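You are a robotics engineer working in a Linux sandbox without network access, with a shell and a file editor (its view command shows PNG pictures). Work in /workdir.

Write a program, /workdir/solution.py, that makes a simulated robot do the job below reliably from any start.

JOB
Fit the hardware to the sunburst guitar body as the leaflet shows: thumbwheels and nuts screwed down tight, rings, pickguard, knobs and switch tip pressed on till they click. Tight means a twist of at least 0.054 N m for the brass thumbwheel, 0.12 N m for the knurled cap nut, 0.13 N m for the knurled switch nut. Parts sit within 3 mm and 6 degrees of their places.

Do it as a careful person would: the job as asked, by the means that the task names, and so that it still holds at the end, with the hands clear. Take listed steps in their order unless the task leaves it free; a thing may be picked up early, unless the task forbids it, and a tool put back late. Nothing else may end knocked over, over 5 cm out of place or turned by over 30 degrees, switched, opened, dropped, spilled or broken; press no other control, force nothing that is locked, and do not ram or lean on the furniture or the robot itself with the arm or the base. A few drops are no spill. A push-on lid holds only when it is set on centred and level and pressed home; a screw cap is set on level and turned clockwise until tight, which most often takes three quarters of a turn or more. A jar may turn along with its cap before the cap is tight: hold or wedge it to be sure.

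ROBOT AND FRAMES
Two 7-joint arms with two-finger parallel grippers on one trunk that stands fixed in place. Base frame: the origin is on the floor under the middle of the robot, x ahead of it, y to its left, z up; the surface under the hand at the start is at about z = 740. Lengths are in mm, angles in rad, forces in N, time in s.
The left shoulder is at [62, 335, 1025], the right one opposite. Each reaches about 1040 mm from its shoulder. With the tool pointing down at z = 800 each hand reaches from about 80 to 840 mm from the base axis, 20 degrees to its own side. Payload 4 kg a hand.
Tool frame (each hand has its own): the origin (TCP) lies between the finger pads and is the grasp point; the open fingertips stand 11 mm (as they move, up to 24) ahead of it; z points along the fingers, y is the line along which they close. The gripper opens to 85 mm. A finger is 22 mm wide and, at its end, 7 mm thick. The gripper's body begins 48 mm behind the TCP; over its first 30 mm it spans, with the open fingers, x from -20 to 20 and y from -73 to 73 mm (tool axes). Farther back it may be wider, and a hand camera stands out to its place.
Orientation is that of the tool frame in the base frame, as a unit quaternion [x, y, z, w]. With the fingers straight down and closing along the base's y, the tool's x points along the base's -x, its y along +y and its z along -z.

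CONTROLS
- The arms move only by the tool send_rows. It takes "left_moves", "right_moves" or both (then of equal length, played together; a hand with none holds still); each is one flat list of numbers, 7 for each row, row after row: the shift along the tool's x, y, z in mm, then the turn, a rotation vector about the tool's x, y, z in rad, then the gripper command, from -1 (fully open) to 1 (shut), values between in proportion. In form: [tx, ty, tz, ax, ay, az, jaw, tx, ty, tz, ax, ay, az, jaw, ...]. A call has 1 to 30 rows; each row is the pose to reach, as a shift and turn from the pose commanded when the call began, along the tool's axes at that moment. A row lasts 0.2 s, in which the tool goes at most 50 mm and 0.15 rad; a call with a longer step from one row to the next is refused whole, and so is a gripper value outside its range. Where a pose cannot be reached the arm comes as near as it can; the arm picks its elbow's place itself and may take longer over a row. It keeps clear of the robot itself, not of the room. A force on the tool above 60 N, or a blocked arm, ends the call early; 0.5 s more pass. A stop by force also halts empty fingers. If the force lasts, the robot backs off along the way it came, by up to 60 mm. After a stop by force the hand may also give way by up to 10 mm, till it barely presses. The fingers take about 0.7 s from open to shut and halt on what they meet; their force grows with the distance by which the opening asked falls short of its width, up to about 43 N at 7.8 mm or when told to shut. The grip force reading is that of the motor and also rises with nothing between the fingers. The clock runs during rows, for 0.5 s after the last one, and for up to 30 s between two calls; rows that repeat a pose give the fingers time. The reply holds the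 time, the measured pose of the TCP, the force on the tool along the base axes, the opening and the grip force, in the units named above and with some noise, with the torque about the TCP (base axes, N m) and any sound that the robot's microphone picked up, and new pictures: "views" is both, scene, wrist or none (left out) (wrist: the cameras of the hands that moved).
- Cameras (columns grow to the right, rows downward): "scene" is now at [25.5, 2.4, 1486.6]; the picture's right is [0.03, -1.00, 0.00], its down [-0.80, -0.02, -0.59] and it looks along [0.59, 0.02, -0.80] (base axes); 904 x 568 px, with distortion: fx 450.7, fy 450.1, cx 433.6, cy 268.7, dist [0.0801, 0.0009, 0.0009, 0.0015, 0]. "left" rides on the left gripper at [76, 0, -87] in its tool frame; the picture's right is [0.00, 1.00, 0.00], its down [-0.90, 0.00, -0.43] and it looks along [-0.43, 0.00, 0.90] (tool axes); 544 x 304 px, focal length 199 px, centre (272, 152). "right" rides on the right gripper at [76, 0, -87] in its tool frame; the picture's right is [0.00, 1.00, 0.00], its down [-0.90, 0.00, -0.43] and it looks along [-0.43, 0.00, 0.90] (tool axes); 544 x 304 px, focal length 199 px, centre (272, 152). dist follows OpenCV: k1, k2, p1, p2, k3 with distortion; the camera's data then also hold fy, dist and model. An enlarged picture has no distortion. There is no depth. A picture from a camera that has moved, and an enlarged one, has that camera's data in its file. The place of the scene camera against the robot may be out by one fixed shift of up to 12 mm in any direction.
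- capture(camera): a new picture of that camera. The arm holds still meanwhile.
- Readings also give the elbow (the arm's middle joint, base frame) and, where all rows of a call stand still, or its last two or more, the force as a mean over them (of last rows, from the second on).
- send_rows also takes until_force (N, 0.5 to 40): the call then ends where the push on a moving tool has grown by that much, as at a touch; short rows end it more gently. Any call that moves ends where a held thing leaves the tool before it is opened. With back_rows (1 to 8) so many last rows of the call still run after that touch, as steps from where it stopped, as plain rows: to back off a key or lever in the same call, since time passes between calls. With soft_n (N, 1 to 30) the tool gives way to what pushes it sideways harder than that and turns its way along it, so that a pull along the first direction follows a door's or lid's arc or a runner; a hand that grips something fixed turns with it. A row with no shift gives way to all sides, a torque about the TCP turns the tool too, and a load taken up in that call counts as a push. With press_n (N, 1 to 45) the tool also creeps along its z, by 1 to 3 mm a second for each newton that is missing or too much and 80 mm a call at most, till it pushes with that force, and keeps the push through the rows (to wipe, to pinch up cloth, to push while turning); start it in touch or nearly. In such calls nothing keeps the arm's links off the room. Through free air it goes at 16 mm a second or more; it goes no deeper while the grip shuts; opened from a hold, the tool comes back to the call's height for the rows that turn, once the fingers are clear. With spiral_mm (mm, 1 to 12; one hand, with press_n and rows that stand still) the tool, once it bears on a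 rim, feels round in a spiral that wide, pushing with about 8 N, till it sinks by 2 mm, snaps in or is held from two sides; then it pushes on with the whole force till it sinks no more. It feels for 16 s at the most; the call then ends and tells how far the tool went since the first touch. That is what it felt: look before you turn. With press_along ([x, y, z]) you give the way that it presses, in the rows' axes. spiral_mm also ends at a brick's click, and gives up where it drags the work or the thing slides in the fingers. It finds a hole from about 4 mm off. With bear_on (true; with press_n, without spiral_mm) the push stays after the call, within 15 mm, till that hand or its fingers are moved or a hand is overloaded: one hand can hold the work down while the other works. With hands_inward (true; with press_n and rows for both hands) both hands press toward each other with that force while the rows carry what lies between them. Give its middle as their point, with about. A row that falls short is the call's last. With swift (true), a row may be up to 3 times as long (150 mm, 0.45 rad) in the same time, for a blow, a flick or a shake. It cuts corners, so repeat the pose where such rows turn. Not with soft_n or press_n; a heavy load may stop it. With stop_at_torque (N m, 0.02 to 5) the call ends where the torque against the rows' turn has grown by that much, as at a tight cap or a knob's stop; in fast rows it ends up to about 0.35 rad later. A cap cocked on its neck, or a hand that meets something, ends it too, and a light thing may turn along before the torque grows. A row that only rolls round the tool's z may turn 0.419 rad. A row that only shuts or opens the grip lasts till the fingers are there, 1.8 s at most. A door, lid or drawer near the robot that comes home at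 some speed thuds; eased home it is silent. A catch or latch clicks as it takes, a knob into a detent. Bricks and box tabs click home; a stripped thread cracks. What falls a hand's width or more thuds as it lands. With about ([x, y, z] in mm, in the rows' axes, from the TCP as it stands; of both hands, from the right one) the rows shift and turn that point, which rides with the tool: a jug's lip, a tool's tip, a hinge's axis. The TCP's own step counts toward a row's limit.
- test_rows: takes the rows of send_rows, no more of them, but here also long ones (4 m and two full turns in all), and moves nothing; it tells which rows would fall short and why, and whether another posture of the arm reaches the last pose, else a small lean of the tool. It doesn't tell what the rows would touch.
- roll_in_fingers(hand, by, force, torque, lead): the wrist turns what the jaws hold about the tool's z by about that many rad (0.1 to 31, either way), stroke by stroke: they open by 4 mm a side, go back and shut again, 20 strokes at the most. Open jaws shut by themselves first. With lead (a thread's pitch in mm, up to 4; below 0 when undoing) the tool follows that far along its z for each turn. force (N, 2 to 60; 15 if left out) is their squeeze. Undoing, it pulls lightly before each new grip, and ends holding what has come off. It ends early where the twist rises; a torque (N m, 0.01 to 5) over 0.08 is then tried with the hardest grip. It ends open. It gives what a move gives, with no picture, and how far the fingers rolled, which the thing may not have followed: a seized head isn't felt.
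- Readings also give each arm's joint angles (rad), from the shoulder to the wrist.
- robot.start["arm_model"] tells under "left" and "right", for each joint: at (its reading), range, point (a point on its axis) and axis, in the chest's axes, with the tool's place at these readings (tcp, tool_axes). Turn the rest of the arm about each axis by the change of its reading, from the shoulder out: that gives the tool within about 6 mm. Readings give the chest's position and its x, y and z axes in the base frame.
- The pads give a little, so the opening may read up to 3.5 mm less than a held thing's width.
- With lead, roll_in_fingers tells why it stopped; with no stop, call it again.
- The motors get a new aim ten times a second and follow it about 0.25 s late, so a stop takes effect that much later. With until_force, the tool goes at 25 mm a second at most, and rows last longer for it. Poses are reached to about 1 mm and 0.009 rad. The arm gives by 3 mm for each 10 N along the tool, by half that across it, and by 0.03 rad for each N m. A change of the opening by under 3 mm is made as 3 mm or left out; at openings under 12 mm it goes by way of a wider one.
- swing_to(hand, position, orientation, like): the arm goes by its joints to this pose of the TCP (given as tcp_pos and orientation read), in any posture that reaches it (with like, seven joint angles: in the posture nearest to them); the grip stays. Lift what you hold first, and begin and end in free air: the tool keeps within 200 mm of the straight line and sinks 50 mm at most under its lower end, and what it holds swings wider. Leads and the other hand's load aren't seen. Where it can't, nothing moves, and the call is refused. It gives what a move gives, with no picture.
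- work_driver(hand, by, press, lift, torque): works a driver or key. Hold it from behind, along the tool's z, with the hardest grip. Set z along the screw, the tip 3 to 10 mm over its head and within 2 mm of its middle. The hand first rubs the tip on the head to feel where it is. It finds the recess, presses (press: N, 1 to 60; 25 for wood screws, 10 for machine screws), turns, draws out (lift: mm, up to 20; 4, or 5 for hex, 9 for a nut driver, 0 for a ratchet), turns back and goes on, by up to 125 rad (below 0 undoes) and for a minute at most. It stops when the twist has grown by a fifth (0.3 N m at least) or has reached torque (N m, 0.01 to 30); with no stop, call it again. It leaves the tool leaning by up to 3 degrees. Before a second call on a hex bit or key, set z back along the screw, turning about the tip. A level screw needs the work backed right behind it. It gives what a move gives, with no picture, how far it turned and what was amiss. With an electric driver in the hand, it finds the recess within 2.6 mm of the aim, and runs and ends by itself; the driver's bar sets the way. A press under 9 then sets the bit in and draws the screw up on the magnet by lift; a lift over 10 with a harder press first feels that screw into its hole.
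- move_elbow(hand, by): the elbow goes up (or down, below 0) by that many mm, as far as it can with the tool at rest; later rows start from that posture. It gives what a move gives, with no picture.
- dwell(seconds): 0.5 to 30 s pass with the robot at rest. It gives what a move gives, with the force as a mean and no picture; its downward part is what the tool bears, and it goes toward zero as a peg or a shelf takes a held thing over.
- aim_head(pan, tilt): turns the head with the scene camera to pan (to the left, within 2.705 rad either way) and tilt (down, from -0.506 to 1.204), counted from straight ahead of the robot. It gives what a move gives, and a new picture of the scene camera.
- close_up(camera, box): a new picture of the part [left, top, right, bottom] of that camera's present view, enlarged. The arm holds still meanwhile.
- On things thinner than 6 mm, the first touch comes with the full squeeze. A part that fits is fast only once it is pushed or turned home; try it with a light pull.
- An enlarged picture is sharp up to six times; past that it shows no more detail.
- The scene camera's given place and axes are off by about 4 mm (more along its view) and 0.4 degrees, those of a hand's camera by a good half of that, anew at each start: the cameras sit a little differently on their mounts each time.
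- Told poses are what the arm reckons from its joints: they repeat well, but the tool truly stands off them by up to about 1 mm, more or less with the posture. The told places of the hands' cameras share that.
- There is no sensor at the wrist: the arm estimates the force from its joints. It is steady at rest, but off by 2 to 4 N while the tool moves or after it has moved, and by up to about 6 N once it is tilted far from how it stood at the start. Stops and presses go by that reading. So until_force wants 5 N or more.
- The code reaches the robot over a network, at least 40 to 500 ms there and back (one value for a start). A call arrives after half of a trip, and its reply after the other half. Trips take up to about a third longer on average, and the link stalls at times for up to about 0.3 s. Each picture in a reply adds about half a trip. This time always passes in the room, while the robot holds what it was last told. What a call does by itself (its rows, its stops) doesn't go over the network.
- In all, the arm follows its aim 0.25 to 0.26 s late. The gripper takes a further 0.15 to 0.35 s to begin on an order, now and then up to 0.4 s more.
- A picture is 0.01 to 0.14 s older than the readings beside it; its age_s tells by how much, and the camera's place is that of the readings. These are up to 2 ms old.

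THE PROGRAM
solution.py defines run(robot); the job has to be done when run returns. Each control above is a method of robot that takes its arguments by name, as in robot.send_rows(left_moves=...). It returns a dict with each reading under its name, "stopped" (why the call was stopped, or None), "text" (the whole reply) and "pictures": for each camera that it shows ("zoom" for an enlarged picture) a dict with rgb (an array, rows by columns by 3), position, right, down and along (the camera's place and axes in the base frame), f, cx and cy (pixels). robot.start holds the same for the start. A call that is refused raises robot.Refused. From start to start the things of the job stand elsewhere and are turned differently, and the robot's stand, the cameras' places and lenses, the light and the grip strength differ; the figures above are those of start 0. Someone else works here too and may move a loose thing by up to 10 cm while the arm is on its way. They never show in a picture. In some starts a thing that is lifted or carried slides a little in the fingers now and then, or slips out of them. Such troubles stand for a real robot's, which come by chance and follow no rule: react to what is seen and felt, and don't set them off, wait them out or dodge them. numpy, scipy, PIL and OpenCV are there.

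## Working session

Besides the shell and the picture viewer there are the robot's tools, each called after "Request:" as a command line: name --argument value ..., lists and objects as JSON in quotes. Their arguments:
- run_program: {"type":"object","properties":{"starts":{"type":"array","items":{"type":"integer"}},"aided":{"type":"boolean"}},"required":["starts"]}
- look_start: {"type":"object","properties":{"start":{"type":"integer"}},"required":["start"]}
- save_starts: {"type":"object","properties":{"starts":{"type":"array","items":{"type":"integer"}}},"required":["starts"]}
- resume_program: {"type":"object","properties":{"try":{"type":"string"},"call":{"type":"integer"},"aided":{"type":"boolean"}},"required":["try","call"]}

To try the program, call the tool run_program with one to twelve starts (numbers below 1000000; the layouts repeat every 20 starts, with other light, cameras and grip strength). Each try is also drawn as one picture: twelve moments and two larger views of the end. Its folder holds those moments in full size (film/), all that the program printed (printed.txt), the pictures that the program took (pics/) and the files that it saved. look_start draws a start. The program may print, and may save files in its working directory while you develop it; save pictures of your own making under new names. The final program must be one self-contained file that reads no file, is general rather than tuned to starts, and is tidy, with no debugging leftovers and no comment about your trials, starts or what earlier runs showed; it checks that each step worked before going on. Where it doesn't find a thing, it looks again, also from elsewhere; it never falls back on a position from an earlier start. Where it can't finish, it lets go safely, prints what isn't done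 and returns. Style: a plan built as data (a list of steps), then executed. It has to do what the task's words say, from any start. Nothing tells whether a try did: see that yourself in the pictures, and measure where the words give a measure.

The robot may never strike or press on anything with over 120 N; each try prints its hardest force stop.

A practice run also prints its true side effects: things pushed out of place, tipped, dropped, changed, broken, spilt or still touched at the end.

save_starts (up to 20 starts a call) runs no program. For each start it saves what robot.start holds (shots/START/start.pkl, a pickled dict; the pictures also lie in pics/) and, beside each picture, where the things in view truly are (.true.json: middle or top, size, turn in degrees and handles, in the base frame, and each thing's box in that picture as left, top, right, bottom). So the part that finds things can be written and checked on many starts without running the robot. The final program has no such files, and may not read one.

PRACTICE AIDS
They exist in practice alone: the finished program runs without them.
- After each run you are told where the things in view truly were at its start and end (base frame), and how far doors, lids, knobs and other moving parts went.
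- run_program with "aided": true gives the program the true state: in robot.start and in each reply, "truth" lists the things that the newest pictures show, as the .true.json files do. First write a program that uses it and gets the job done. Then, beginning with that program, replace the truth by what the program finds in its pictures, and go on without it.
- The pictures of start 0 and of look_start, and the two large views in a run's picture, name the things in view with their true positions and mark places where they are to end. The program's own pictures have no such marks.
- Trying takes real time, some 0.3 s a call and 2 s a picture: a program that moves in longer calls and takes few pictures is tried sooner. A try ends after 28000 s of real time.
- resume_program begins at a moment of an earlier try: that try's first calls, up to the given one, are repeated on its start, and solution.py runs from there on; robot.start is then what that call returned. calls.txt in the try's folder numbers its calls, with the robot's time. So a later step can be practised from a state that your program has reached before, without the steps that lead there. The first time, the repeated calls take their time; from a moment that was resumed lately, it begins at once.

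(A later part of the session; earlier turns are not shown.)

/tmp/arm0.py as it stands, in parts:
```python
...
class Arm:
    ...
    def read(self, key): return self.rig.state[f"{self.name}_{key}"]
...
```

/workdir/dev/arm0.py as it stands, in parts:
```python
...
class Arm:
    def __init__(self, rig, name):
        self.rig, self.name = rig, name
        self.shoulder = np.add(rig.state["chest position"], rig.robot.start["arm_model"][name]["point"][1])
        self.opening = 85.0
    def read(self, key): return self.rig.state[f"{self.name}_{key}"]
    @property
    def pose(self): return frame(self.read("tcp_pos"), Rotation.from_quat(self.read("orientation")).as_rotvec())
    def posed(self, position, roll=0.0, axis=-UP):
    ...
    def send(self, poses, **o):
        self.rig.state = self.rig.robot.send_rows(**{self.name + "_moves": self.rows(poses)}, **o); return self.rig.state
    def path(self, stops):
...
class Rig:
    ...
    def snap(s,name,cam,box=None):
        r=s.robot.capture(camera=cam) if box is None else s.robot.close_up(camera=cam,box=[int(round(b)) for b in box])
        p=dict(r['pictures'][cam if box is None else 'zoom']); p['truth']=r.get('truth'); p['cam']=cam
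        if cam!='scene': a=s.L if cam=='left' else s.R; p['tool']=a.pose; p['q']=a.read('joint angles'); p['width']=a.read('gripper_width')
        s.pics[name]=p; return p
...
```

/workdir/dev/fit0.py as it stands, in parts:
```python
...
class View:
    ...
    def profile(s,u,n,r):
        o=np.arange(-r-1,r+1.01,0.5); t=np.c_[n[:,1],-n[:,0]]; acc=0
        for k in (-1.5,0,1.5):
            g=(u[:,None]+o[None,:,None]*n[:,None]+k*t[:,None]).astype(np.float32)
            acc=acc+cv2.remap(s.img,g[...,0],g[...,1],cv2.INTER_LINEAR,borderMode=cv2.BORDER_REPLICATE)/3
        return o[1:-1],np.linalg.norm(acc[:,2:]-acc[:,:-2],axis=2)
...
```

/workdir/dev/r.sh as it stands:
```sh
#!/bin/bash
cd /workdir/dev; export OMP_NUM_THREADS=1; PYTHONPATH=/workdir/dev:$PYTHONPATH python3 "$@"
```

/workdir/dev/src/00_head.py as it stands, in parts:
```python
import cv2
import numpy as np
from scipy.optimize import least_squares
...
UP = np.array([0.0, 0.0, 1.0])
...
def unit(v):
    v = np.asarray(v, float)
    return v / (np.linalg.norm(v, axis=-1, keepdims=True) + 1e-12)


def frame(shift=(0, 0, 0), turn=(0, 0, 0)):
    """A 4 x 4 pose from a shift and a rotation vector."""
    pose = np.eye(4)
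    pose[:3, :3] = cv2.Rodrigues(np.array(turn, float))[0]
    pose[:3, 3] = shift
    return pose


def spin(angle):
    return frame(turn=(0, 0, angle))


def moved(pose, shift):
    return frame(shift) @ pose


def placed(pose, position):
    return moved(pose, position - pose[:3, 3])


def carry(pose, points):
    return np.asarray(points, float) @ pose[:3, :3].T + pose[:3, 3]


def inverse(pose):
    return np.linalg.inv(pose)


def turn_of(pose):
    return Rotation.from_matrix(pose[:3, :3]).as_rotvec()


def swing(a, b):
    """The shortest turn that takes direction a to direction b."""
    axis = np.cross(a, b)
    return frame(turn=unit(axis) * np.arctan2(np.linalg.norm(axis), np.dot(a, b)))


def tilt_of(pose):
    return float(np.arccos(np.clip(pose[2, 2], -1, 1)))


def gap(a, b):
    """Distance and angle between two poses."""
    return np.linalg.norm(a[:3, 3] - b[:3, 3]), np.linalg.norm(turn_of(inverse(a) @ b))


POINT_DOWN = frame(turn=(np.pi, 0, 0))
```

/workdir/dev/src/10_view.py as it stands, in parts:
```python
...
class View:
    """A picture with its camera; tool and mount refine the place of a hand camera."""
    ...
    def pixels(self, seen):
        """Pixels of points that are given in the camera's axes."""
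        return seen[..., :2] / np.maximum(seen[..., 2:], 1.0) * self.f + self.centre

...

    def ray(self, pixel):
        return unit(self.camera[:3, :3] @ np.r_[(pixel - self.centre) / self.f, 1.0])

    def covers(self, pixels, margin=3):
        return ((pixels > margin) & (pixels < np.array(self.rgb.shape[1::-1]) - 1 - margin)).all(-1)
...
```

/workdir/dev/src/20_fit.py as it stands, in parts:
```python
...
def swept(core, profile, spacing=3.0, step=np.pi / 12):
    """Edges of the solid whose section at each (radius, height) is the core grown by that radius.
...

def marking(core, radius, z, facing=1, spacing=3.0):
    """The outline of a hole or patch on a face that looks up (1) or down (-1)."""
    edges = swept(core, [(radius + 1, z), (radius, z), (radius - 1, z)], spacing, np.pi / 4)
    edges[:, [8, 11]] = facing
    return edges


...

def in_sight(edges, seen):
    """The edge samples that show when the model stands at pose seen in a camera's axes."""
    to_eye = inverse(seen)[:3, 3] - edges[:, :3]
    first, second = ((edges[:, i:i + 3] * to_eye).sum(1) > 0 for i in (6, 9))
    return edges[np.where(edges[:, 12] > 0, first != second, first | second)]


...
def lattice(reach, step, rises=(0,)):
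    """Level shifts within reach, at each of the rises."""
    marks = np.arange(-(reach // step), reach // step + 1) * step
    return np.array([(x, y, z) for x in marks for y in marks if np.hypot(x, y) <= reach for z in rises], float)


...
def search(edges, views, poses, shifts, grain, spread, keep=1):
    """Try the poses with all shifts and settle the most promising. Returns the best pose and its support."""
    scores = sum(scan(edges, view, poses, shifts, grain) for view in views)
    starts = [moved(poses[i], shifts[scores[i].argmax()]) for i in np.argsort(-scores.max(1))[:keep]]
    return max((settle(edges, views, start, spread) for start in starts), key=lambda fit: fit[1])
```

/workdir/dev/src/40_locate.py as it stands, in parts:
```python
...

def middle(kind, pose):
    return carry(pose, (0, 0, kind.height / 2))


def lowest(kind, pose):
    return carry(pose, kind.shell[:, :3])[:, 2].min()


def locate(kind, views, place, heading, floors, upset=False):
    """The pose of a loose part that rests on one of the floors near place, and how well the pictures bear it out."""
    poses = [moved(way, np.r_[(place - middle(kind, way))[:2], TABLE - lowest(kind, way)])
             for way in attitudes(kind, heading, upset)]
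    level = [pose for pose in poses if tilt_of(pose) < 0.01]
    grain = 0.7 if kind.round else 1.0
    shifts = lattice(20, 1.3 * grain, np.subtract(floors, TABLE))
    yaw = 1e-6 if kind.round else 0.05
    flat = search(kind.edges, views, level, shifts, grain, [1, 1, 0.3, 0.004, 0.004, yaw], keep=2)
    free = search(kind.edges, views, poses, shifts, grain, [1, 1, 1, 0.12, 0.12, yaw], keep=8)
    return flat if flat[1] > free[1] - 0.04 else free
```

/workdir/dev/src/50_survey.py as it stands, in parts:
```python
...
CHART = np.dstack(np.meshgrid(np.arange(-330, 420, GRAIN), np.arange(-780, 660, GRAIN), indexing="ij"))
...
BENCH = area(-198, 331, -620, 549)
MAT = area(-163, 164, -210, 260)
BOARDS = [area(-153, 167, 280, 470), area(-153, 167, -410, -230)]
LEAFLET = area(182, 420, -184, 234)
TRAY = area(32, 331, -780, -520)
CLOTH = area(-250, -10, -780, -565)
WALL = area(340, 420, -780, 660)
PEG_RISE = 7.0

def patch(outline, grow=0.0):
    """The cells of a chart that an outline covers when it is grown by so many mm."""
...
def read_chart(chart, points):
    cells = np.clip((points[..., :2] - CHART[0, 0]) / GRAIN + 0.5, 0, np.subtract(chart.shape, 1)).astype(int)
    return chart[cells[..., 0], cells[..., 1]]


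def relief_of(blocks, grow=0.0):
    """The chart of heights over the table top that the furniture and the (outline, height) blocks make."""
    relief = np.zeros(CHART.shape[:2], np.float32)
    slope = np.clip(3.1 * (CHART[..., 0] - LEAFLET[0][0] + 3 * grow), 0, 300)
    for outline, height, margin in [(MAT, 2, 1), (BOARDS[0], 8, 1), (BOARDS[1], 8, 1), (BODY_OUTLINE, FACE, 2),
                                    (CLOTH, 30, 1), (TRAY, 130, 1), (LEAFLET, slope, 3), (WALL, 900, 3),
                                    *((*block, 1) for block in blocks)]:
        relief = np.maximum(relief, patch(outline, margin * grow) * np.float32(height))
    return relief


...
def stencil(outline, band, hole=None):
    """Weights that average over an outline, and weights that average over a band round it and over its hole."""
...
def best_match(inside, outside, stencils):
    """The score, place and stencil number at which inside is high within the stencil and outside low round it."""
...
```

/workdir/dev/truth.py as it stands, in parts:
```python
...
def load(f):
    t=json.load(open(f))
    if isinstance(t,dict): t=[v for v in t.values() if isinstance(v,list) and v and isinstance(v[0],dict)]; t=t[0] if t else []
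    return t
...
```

```bash
cd /workdir/dev; cat > src/30_parts.py <<'E'


# ---------------------------------------------------------------- the hardware

POINT = [(0, 0)]


class Kind:
    """One sort of part. Its frame has the origin in the middle of the underside; a long part lies along y."""

    def __init__(self, name, colour, core, profile, details=(), turns=2):
        self.name, self.colour = name, colour
        self.round = len(core) == 1
        self.turns = [spin(angle) for angle in np.linspace(0, 2 * np.pi, 24 if self.round else turns, endpoint=False)]
        ends = [(profile[0][0] - 1, profile[0][1]), *profile, (profile[-1][0] - 1, profile[-1][1])]
        shell = swept(core, ends, 3.0 if self.round else 2.5)
        self.edges = np.vstack([shell, *details])
        self.shell = shell[:, :3]
        self.height = self.edges[:, 2].max()
        self.width = np.ptp(self.shell[np.abs(self.shell[:, 1]) <= 11, 0])
        radii, heights = np.transpose(profile)
        marks = np.linspace(0, heights[-1], 100)
        self.waist = marks[np.interp(marks, heights, radii) > radii.max() - 0.4][[0, -1]]

    def footprint(self, pose):
        """The part's outline as seen from above."""
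        return cv2.convexHull(carry(pose, self.shell)[:, :2].astype(np.float32))[:, 0]

    def middle(self, pose):
        return carry(pose, (0, 0, self.height / 2))

    def levels(self, pose):
        """The heights of the part's lowest and highest point."""
        heights = carry(pose, self.edges[:, :3])[:, 2]
        return heights.min(), heights.max()


def bores(places, radius, top=None):
    """The mouths of holes in a part's underside, and in its top if they go through."""
    return [marking([place], radius, z, facing, step=np.pi / 8)
            for place in places for z, facing in ((0, -1), (top, 1)) if z is not None]


SADDLES = [swept(np.add(box(2.15, 3.4), (0, y)), [(0, 9), (0.5, 9), (0.5, 13.2), (0, 13.2)])
           for y in np.linspace(-25.55, 25.55, 6)]
POLES = [marking([(x, y)], 2.5, 23.7) for x in (-8.55, 8.55) for y in np.linspace(-25.75, 25.75, 6)]
KNOB = POINT, [(12.45, 0), (12.45, 11.5), (11.4, 14.46)], bores(POINT, 3.3)

WHEEL = Kind("thumbwheel", "gold", POINT, [(9.35, 0), (9.35, 3.5), (8.96, 4)], bores(POINT, 2.77, 4))
TAIL = Kind("tailpiece", "pale", [(0, -41.8), (0, 41.8)], [(9.5, 0), (9.5, 10), (7.47, 12)],
            bores([(0, -41), (0, 41)], 3.35, 12))
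BRIDGE = Kind("bridge", "mixed", [(0, -38.2), (0, 38.2)], [(6.4, 0), (6.4, 8.5), (5.9, 9)],
              bores([(0, -37), (0, 37)], 2.75, 9) + SADDLES)
CAP = Kind("cap nut", "pale", POINT, [(7.1, 0), (7.8, 0.6), (7.8, 9.3), (6.45, 12)], 2 * bores(POINT, 3.4))
PICKUP = Kind("pickup", "dark", box(16, 32), [(3, 0), (3, 22), (1, 23.5)], [marking(box(15, 31.1), 0.5, 23.5)] + POLES)
RING = Kind("pickup ring", "pale", box(20.5, 41.5), [(3, 0), (3, 8)],
            [swept(box(18.25, 34.35), [(2.5, 8), (1.5, 8), (1.5, 0), (2.5, 0)], 2.5)])
GUARD = Kind("pickguard", "dark", [(16.8, -48.6), (16.7, 67.7), (3.1, 65), (-13.65, 33.7), (-21.25, -50.2),
                                   (-1.8, -61.15)], [(5, 0), (5, 3)], 2 * bores([(3, 46), (-7, -46)], 2.3, 3), turns=1)
BLACK = Kind("black knob", "dark", *KNOB)
GOLD = Kind("gold knob", "gold", *KNOB)
WASHER = Kind("switch washer", "pale", POINT, [(16.9, 0), (16.9, 1.6)], bores(POINT, 6.31, 1.6))
NUT = Kind("switch nut", "pale", POINT, [(9.35, 0), (9.35, 5.5), (8.96, 6)], bores(POINT, 6.26, 6))
TIP = Kind("switch tip", "amber", POINT, [(4.93, 0), (5.95, 10.3), (5.48, 14.7), (2.97, 16.9)], bores(POINT, 2.2))

PLAINEST_FIRST = [GUARD, RING, PICKUP, TAIL, BRIDGE, WASHER, GOLD, BLACK, WHEEL, NUT, CAP, TIP]
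ON_RESTS = [WHEEL, WASHER, NUT, GUARD]


# ---------------------------------------------------------------- the guitar body
# The body's frame has its origin on the table top midway between the pickup cavities, the tail toward +y.

def post(x, y, *profile):
    """Edges of a pin on the body, from its (radius, height over the body's face) corners."""
    corners = [(r, FACE + z) for r, z in profile]
    return swept([(x, y)], [(corners[0][0] + 1, corners[0][1]), *corners, (0, corners[-1][1])], step=np.pi / 8)


FACE = 45.0
STUDS = [(-41, 151), (41, 151)]
POSTS = [(-37, 101), (37, 101)]
POTS = [(-100.4, 177), (-113, 121), (-98, 65)]
PINS = [(-71, -3), (-81, -95)]
CAVITIES = [(0, 46.9), (0, -46.9)]
SWITCH = (85.8, -115)
UPRIGHTS = {
    **{p: post(*p, (6.37, 1.1), (2.99, 1.1), (2.99, 19.3), (2.0, 20.9)) for p in STUDS},
    **{p: post(*p, (4.41, 0), (4.41, 2.2), (2.5, 2.2), (2.5, 19.2), (1.52, 20.9)) for p in POSTS},
    **{p: post(*p, (2.96, 2.1), (2.96, 11.85), (1.8, 13.1)) for p in POTS},
    **{p: post(*p, (4.37, 0), (4.37, 5.1), (1.98, 5.1), (1.98, 10.8), (1.1, 11.8)) for p in PINS},
    SWITCH: post(*SWITCH, (5.97, 1), (5.97, 9), (3, 9), (3, 15), (1.9, 15), (1.9, 25.1), (1.05, 26)),
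}
BODY_EDGES = np.vstack([*UPRIGHTS.values(),
                        *(marking(np.add(box(33.45, 17.57), p), 2, FACE, spacing=1.2) for p in CAVITIES)])
BODY_OUTLINE = [(0, 229), (100, 205), (142, 160), (148, 100), (102, -5), (126, -120), (118, -165), (93, -190),
                (45, -156), (-30, -156), (-42, -128), (-115, -128), (-120, -85), (-102, -5), (-148, 95),
                (-146, 160), (-100, 205)]
E
python3 - <<'E'
p='src/20_fit.py'; s=open(p).read()
s=s.replace("def marking(core, radius, z, facing=1, spacing=3.0):","def marking(core, radius, z, facing=1, spacing=3.0, step=np.pi / 4):").replace("(radius - 1, z)], spacing, np.pi / 4)","(radius - 1, z)], spacing, step)")
s=s.replace('''def in_sight(''','''def posed_edges(edges, pose):
    vectors = edges[:, 3:12].reshape(-1, 3) @ pose[:3, :3].T
    return np.c_[carry(pose, edges[:, :3]), vectors.reshape(-1, 9), edges[:, 12]]


def in_sight(''')
open(p,'w').write(s)
p='src/00_head.py'; s=open(p).read()
s=s.replace("import cv2\n","import re\nfrom collections import namedtuple\n\nimport cv2\n")
s=s.replace('''def frame(''','''def dot(a, b):
    return (a * b).sum(-1)


def square(v, axis):
    """The direction nearest to v that is square to the axis."""
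    return unit(v - axis * dot(v, axis)[..., None])


def frame(''',1)
a=s.index('def swing'); b=s.index('def tilt_of'); s=s[:a]+s[b:]
a=s.index('def placed'); b=s.index('def carry'); s=s[:a]+s[b:]
open(p,'w').write(s)
p='src/10_view.py'; s=open(p).read()
s=s.replace('''    def ray(self, pixel):
        return unit(self.camera[:3, :3] @ np.r_[(pixel - self.centre) / self.f, 1.0])

''','''    def box_round(self, seen, margin):
        """The part of the picture that holds points, given in the camera's axes, with a margin in mm."""
        size = np.array(self.rgb.shape[1::-1])
        corners = np.vstack([self.pixels(seen + (k * margin, k * margin, 0)) for k in (-1, 1)])
        low, high = np.clip([corners.min(0), corners.max(0)], 0, size)
        half = np.maximum(high - low, size / 6) / 2
        middle = np.clip((low + high) / 2, half, size - half)
        return [int(round(v)) for v in (*(middle - half), *(middle + half))]

''')
open(p,'w').write(s)
p='src/40_locate.py'; s=open(p).read()
a=s.index('def middle'); b=s.index('def locate'); s=s[:a]+s[b:]
s=s.replace("middle(kind, way)","kind.middle(way)").replace("lowest(kind, way)","kind.levels(way)[0]")
s=s.replace("    yaw = 1e-6 if kind.round else 0.05\n","").replace("0.004, 0.004, yaw]","0.004, 0.004, kind.yaw]").replace("0.12, 0.12, yaw]","0.12, 0.12, kind.yaw]")
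s+='''

def refit_held(kind, view, pose):
    """The pose of a part between the fingers, where it may have slid or pivoted from the given one."""
    spread = [0.3, 1.5, 1, 0.08, 0.01, kind.yaw / 3]
    pivot = frame((0, 0, kind.waist.mean()))
    poses = [pose @ pivot @ frame(turn=(angle, 0, 0)) @ inverse(pivot) for angle in np.radians(np.arange(-40, 41, 5))]
    stayed = search(kind.edges, [view], [pose], lattice(2, 0.4)[:, [2, 0, 1]] * [0, 1, 0.5] @ pose[:3, :3].T, 0.4, spread)
    slid = search(kind.edges, [view], poses, lattice(14, 0.8)[:, [2, 0, 1]] @ pose[:3, :3].T, 0.6, spread, keep=4)
    return stayed if stayed[1] > slid[1] - 0.06 else slid
'''
open(p,'w').write(s)
p='src/30_parts.py'; s=open(p).read()
s=s.replace("        self.turns = [","        self.yaw = 1e-6 if self.round else 0.05\n        self.turns = [")
open(p,'w').write(s)
p='src/50_survey.py'; s=open(p).read()
s=s.replace('''    """The chart of heights over the table top that the furniture and the (outline, height) blocks make."""''','''    """Heights over the table top of the furniture and of (outline, height, doubt) blocks, grown by doubt * grow."""''')
s=s.replace('''    for outline, height, margin in [(MAT, 2, 1), (BOARDS[0], 8, 1), (BOARDS[1], 8, 1), (BODY_OUTLINE, FACE, 2),
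                                    (CLOTH, 30, 1), (TRAY, 130, 1), (LEAFLET, slope, 3), (WALL, 900, 3),
                                    *((*block, 1) for block in blocks)]:
        relief = np.maximum(relief, patch(outline, margin * grow) * np.float32(height))''','''    for outline, height, doubt in [(MAT, 2, 1), (BOARDS[0], 8, 1), (BOARDS[1], 8, 1), (BODY_OUTLINE, FACE, 2),
                                   (CLOTH, 30, 1), (TRAY, 130, 2), (LEAFLET, slope, 4), (WALL, 900, 3), *blocks]:
        relief = np.maximum(relief, patch(outline, doubt * grow) * np.float32(height))''')
s=s.replace("PEG_RISE = 7.0","REST_RISE = 7.3")
open(p,'w').write(s)
E
cat > src/60_arm.py <<'E'


# ---------------------------------------------------------------- the gripper's shape

def fingertips(opening):
    """How far the fingertips stand ahead of the TCP."""
    return np.sqrt(57.5 ** 2 - (opening / 2 - 5.5) ** 2) - 33


def block(*ranges, spacing=25):
    marks = [np.linspace(a, b, int(np.ceil(abs(b - a) / spacing)) + 1) for a, b in ranges]
    return np.stack(np.meshgrid(*marks), -1).reshape(-1, 3)


HOUSING = np.vstack([
    block((-22, 22), (-75, 75), (-48, -73)), block((56, 104), (-32, 32), (-80, -124)),
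    block((-58, -34), (-36, 36), (-86, -132)), block((30, 72), (-50, 50), (-132, -168)),
    [(50 * np.cos(a), 50 * np.sin(a), z) for a in np.arange(10) * np.pi / 5 for z in range(-110, -360, -45)]])


def gripper_points(opening, play=0.0):
    """Points on the gripper in its tool frame, with room for each finger to open by play."""
    return np.vstack([HOUSING, [(x, side * (opening / 2 + share * (thick + play)), fingertips(opening) - back)
                                for back, thick in ((0, 7.5), (6, 13), (20, 13), (39, 32)) for side in (-1, 1)
                                for share in (0, 0.33, 0.67, 1) for x in np.linspace(-11, 11, 5)]])


def clearance(poses, points, relief):
    """How far the points stay above the relief at each of the poses, given in the body's frame."""
    poses = np.asarray(poses, np.float32)
    spots = points.astype(np.float32) @ np.swapaxes(poses[..., :3, :3], -1, -2) + poses[..., None, :3, 3]
    return (spots[..., 2] - read_chart(relief, spots)).min(-1)


# ---------------------------------------------------------------- the arms

class Trouble(Exception):
    """Something went otherwise than planned."""


UPPER_ARM, FOREARM, HAND = 421.0, 314.0, 310.0
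SPANS = np.array([270.0, 713.0])
ROLL = 2.6
WIDE_OPEN = 85.0

Load = namedtuple("Load", "kind pose")


class Link:
    """The robot, with its latest readings and the sounds heard so far."""

    def __init__(self, robot):
        self.robot, self.state, self.sounds = robot, robot.start, []

    def call(self, control, **arguments):
        try:
            reply = getattr(self.robot, control)(**arguments)
        except self.robot.Refused as refusal:
            raise Trouble(f"{control} was refused: {refusal}") from refusal
        self.state = {**self.state, **reply}
        self.sounds += re.findall(r"heard: (.*)", reply["text"])
        return reply

    def close_up(self, camera, box):
        return self.call("close_up", camera=camera, box=box)["pictures"]["zoom"]


class Arm:
    """One arm with its gripper and camera. Its roll is the last joint's angle, zero with the camera outward."""

    def __init__(self, link, name):
        self.link, self.name = link, name
        self.side = 1 if name == "left" else -1
        self.shoulder = np.add(link.state["chest position"], link.state["arm_model"][name]["point"][1])
        self.lens = View(link.state["pictures"][name], self.pose)
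        self.eye = inverse(self.pose) @ self.lens.told
        self.mount = np.eye(4)
        self.opening = WIDE_OPEN
        self.load = None

    def reading(self, key):
        return self.link.state[f"{self.name}_{key}"]

    @property
    def pose(self):
        return frame(self.reading("tcp_pos"), Rotation.from_quat(self.reading("orientation")).as_rotvec())

    @property
    def roll_now(self):
        joint = -self.side * self.reading("joint angles")[6]
        return joint + (self.roll(self.pose) - joint + np.pi) % (2 * np.pi) - np.pi

    def forearm(self, position, axis):
        """The span from shoulder to wrist, and the way the forearm points with the elbow up."""
        out = position - HAND * axis - self.shoulder
        span = np.linalg.norm(out, axis=-1)
        cos = np.clip((span ** 2 + FOREARM ** 2 - UPPER_ARM ** 2) / (2 * span * FOREARM), -1, 1)[..., None]
        return span, cos * unit(out) - np.sqrt(1 - cos ** 2) * square(UP, unit(out))

    def roll(self, poses):
        x, axis = poses[..., :3, 0], poses[..., :3, 2]
        ahead = square(self.forearm(poses[..., :3, 3], axis)[1], axis)
        return np.arctan2(dot(np.cross(x, ahead), axis), dot(x, ahead))

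    def strain(self, poses):
        """How awkward tool poses are for this arm; infinite beyond its joints' range."""
        axis, roll = poses[..., :3, 2], self.roll(poses)
        span, forearm = self.forearm(poses[..., :3, 3], axis)
        usable = ((span > SPANS[0]) & (span < SPANS[1]) & (np.abs(roll) < ROLL) & (dot(forearm, axis) > -0.35)
                  & (dot(axis, square(-UP, forearm)) > 0.2))
        lean = np.arccos(np.clip(-axis[..., 2], -1, 1))
        return np.where(usable, 0.8 * lean + np.maximum(span - 690, 0) / 200 + 0.015 * np.abs(roll - self.roll_now), np.inf)

    def posed(self, position, roll, axis=-UP):
        """The tool's pose at a position, pointing as nearly along the axis as the arm's span allows."""
        out = position - self.shoulder
        far = np.linalg.norm(out)
        limits = np.arccos(np.clip((far ** 2 + HAND ** 2 - SPANS ** 2) / (2 * far * HAND), -1, 1))
        angle = np.clip(np.arccos(dot(axis, out) / far), *limits)
        axis = np.cos(angle) * unit(out) + np.sin(angle) * square(axis, unit(out))
        ahead = square(self.forearm(position, axis)[1], axis)
        x = np.cos(roll) * ahead + np.sin(roll) * np.cross(ahead, axis)
        return np.r_[np.c_[x, np.cross(axis, x), axis, position], [[0, 0, 0, 1]]]

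    def eased(self, pose):
        return self.posed(pose[:3, 3], np.clip(self.roll(pose), -ROLL - 0.2, ROLL + 0.2), pose[:3, 2])

    def path(self, stops):
        """Poses a row apart along straight lines through the stops."""
        poses, last = [], np.r_[self.pose[:3, 3], self.pose[:3, 2], self.roll_now]
        for stop in stops:
            first, last = last, np.r_[stop[:3, 3], stop[:3, 2], self.roll(stop)]

            def at(share):
                way = first + share * (last - first)
                return self.posed(way[:3], way[6], unit(way[3:6]))

            shares = np.linspace(0, 1, 25)
            fine = [at(share) for share in shares]
            rows = np.r_[0, np.cumsum([max(d / 42, t / 0.13, 1e-6) for d, t in map(gap, fine, fine[1:])])]
            poses += map(at, np.interp(np.linspace(0, rows[-1], int(rows[-1]) + 2)[1:], rows, shares))
        return poses

    def send(self, steps, **options):
        """Play rows of (shift, turn) in the tool's axes. Tells whether a stop that was asked for ended them."""
        rows = [float(v) for step in steps for v in (*step, 1 - 2 * self.opening / WIDE_OPEN)]
        stopped = self.link.call("send_rows", **{f"{self.name}_moves": rows}, **options)["stopped"]
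        if self.load and self.reading("gripper_width") < self.load.kind.width - 6:
            raise Trouble(f"the {self.load.kind.name} slipped from the fingers")
        if stopped and not options:
            raise Trouble(stopped)
        return bool(stopped)

    def play(self, poses, **options):
        return self.send([(*step[:3, 3], *turn_of(step)) for step in inverse(self.pose) @ np.array(poses)], **options)

    def follow(self, poses):
        """Go along a path through free air and come to rest at its end."""
        poses = poses + poses[-1:] * 2
        for first in range(0, len(poses), 23):
            leg = poses[first:first + 23]
            self.play(leg)
            if gap(self.pose, leg[-1])[0] > 15:
                raise Trouble(f"the {self.name} arm fell short")

    def line(self, goal, pace, **options):
        """Go straight to a pose near by, at about pace mm a row."""
        distance, angle = gap(self.pose, goal)
        count = min(28, int(max(distance / pace, angle / 0.06)) + 1)
        step = inverse(self.pose) @ goal
        shares = np.r_[np.arange(1, count + 1) / count, 1, 1]
        return self.send(shares[:, None] * np.r_[step[:3, 3], turn_of(step)], **options)

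    def creep_to(self, goal, rises):
        """Come down to just over a pose in stages, taking out most of the joints' sideways error at each."""
        self.line(moved(goal, rises[0] * UP), 10)
        for rise in rises[1:]:
            error = (self.pose - goal)[:3, 3] * [1, 1, 0]
            self.line(moved(goal, rise * UP + 0.35 * error), 3)

    def rise(self, height):
        self.line(self.eased(moved(self.pose, height * UP)), 8)

    def jaws(self, opening):
        self.opening = opening
        self.send([np.zeros(6)])

    def picture(self, points, margin):
        """A close-up of the points from the hand's camera."""
        box = self.lens.box_round(carry(inverse(self.pose @ self.eye), points), margin)
        picture = self.link.close_up(self.name, box)
        return View(picture, self.pose, self.mount)
E
cat > src/70_grasp.py <<'E'


# ---------------------------------------------------------------- choosing grips

ACROSS = spin(np.pi / 2) @ POINT_DOWN
PITCHES = np.radians([0, *(sign * a for a in (6, 12, 18, 25, 35, 45, 55, 65, 78, 90) for sign in (-1, 1))])
FINGER_PLAY = 4.5

Grip = namedtuple("Grip", "cost arm grasp pick goal")
NO_GRIP = Grip(np.inf, None, None, None, None)


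@lru_cache(maxsize=None)
def grasps(kind):
    """Costs and tool poses, in the part's frame, of the ways to hold it across its width, the best first."""
    low, high = kind.waist
    tip = fingertips(kind.width)
    heights = np.linspace(low - 1, high, 60)
    wanted, ways = min(high - low + 1, 10), []
    shifts = [(0, x) for x in (0, -4, 4, -8, 8)] if kind.round else [(y, 0) for y in (0, -10, 10, -20, 20)]
    sides = [np.eye(4)] if len(kind.turns) > 1 else [np.eye(4), spin(np.pi)]
    for pitch, (along, aside), depth, side in product(PITCHES, shifts, np.arange(-7, 9, 0.7), sides):
        grasp = frame((0, along, (low + high) / 2), (pitch, 0, 0)) @ ACROSS @ frame((aside, 0, depth - tip)) @ side
        x, _, z = carry(inverse(grasp), (0, along, 0) + heights[:, None] * UP).T
        held = ((np.abs(x) < 10.5) & (z < tip)) * (high - low + 1) / len(heights)
        if held[heights >= low].sum() > min(2.0, 0.6 * (high - low)):
            ways.append((max(1 - held.sum() / wanted, 0) ** 2 + 0.2 * abs(pitch) + 0.02 * abs(aside)
                         + 0.012 * abs(along) + 0.003 * abs(depth), grasp))
    ways.sort(key=lambda way: way[0])
    return tuple(np.array(column) for column in zip(*ways))


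def crowding(poses, points, reliefs):
    """What it costs that the gripper comes near things at these poses; infinite where it would touch them."""
    close, roomy = (clearance(poses, points, relief) for relief in reliefs)
    return np.where(close > 0.2, 0.1 * np.maximum(2.5 - close, 0) ** 2 + 0.2 * (roomy < 0), np.inf)


def best_grip(kind, source, goal, arms, body, reliefs):
    """The easiest way for one hand to take a part from the source to the goal, both in the body's frame.

    A long part may be taken with the tool leaning sideways, as it rights itself between the pads.
    """
    leans = [0] if kind.round else [0, -0.1, 0.1, -0.2, 0.2, -0.3, 0.3]
    pivot = frame((0, 0, kind.waist.mean()))
    sources = np.array([source @ turn @ pivot @ frame(turn=(0, lean, 0)) @ inverse(pivot)
                        for turn in kind.turns for lean in leans])
    goals = goal @ np.array(kind.turns)
    costs, ways = grasps(kind)
    best = NO_GRIP
    for first in range(0, len(costs), 100):
        if costs[first] >= best.cost:
            break
        cost, way = costs[first:first + 100], ways[first:first + 100, None]
        picks, places = sources @ way, goals @ way
        at_pick = crowding(picks, gripper_points(kind.width, FINGER_PLAY), reliefs)
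        at_pick = at_pick + 2 * np.abs(leans * len(kind.turns))
        at_place = crowding(places, gripper_points(kind.width, FINGER_PLAY - 2), reliefs)
        for arm in arms:
            taking, leaving = at_pick + arm.strain(body @ picks), at_place + arm.strain(body @ places)
            total = cost + taking.min(1) + leaving.min(1)
            i = total.argmin()
            if total[i] < best.cost:
                best = Grip(total[i], arm, way[i, 0], picks[i, taking[i].argmin()], goals[leaving[i].argmin()])
    return best


def stages(kind, arms, body, relief):
    """Poses in which a part can be laid down on a free, flat spot that is near to both arms, upright ones first."""
    spots = carry(body, np.dstack([CHART, 0 * relief]))
    far = np.max([np.linalg.norm(spots - arm.shoulder, axis=2) for arm in arms], 0) / 100
    ways = [spin(a) for a in ([0] if kind.round else np.arange(2 * 4 // len(kind.turns)) * np.pi / 4)]
    if kind.round:
        ways += [spin(a) @ frame(turn=(np.pi / 2, 0, 0)) for a in np.arange(6) * np.pi / 3]
    for way in ways:
        outline = kind.footprint(way)
        for level in (2, 8):
            flat, busy = cv2.erode(np.float32(relief == level), np.ones((7, 7))), (relief > 8) | ~patch(BENCH)
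            score, place, _ = best_match(200 * flat - far, 50 * busy, [stencil(outline, 28)])
            if score > 185:
                yield moved(way, (*place, level - kind.levels(way)[0]))
E
sed -i 's/^from collections import namedtuple/from collections import namedtuple\nfrom functools import lru_cache\nfrom itertools import product/' src/00_head.py
./r.sh -c "
from load import *
import time
for k in PLAINEST_FIRST:
    t=time.time(); c,g=grasps(k); print(k.name,round(k.width,1),k.height,k.waist,len(c),len(k.edges),round(time.time()-t,2))
print(len(gripper_points(10)))
"
```

```text
pickguard 44.3 3.0 [0. 3.] 2520 542 1.61
pickup ring 47.0 8.0 [0. 8.] 1505 556 0.85
pickup 38.0 23.7 [ 0.   22.08] 2135 756 0.84
tailpiece 19.0 12.0 [ 0.  10.3] 1625 482 0.8
bridge 12.8 13.2 [0.   8.82] 1550 782 0.77
switch washer 33.8 1.6 [0.  1.6] 1260 208 0.75
gold knob 24.9 14.46 [ 0.   12.56] 1741 608 0.78
black knob 24.9 14.46 [ 0.   12.56] 1741 608 0.77
thumbwheel 18.7 4.0 [0. 4.] 1260 304 0.77
switch nut 18.7 6.0 [0. 6.] 1410 352 0.77
cap nut 15.6 12.0 [ 0.36 10.06] 1575 592 0.75
switch tip 11.9 16.9 [ 6.32 14.  ] 1491 704 0.6
367
```

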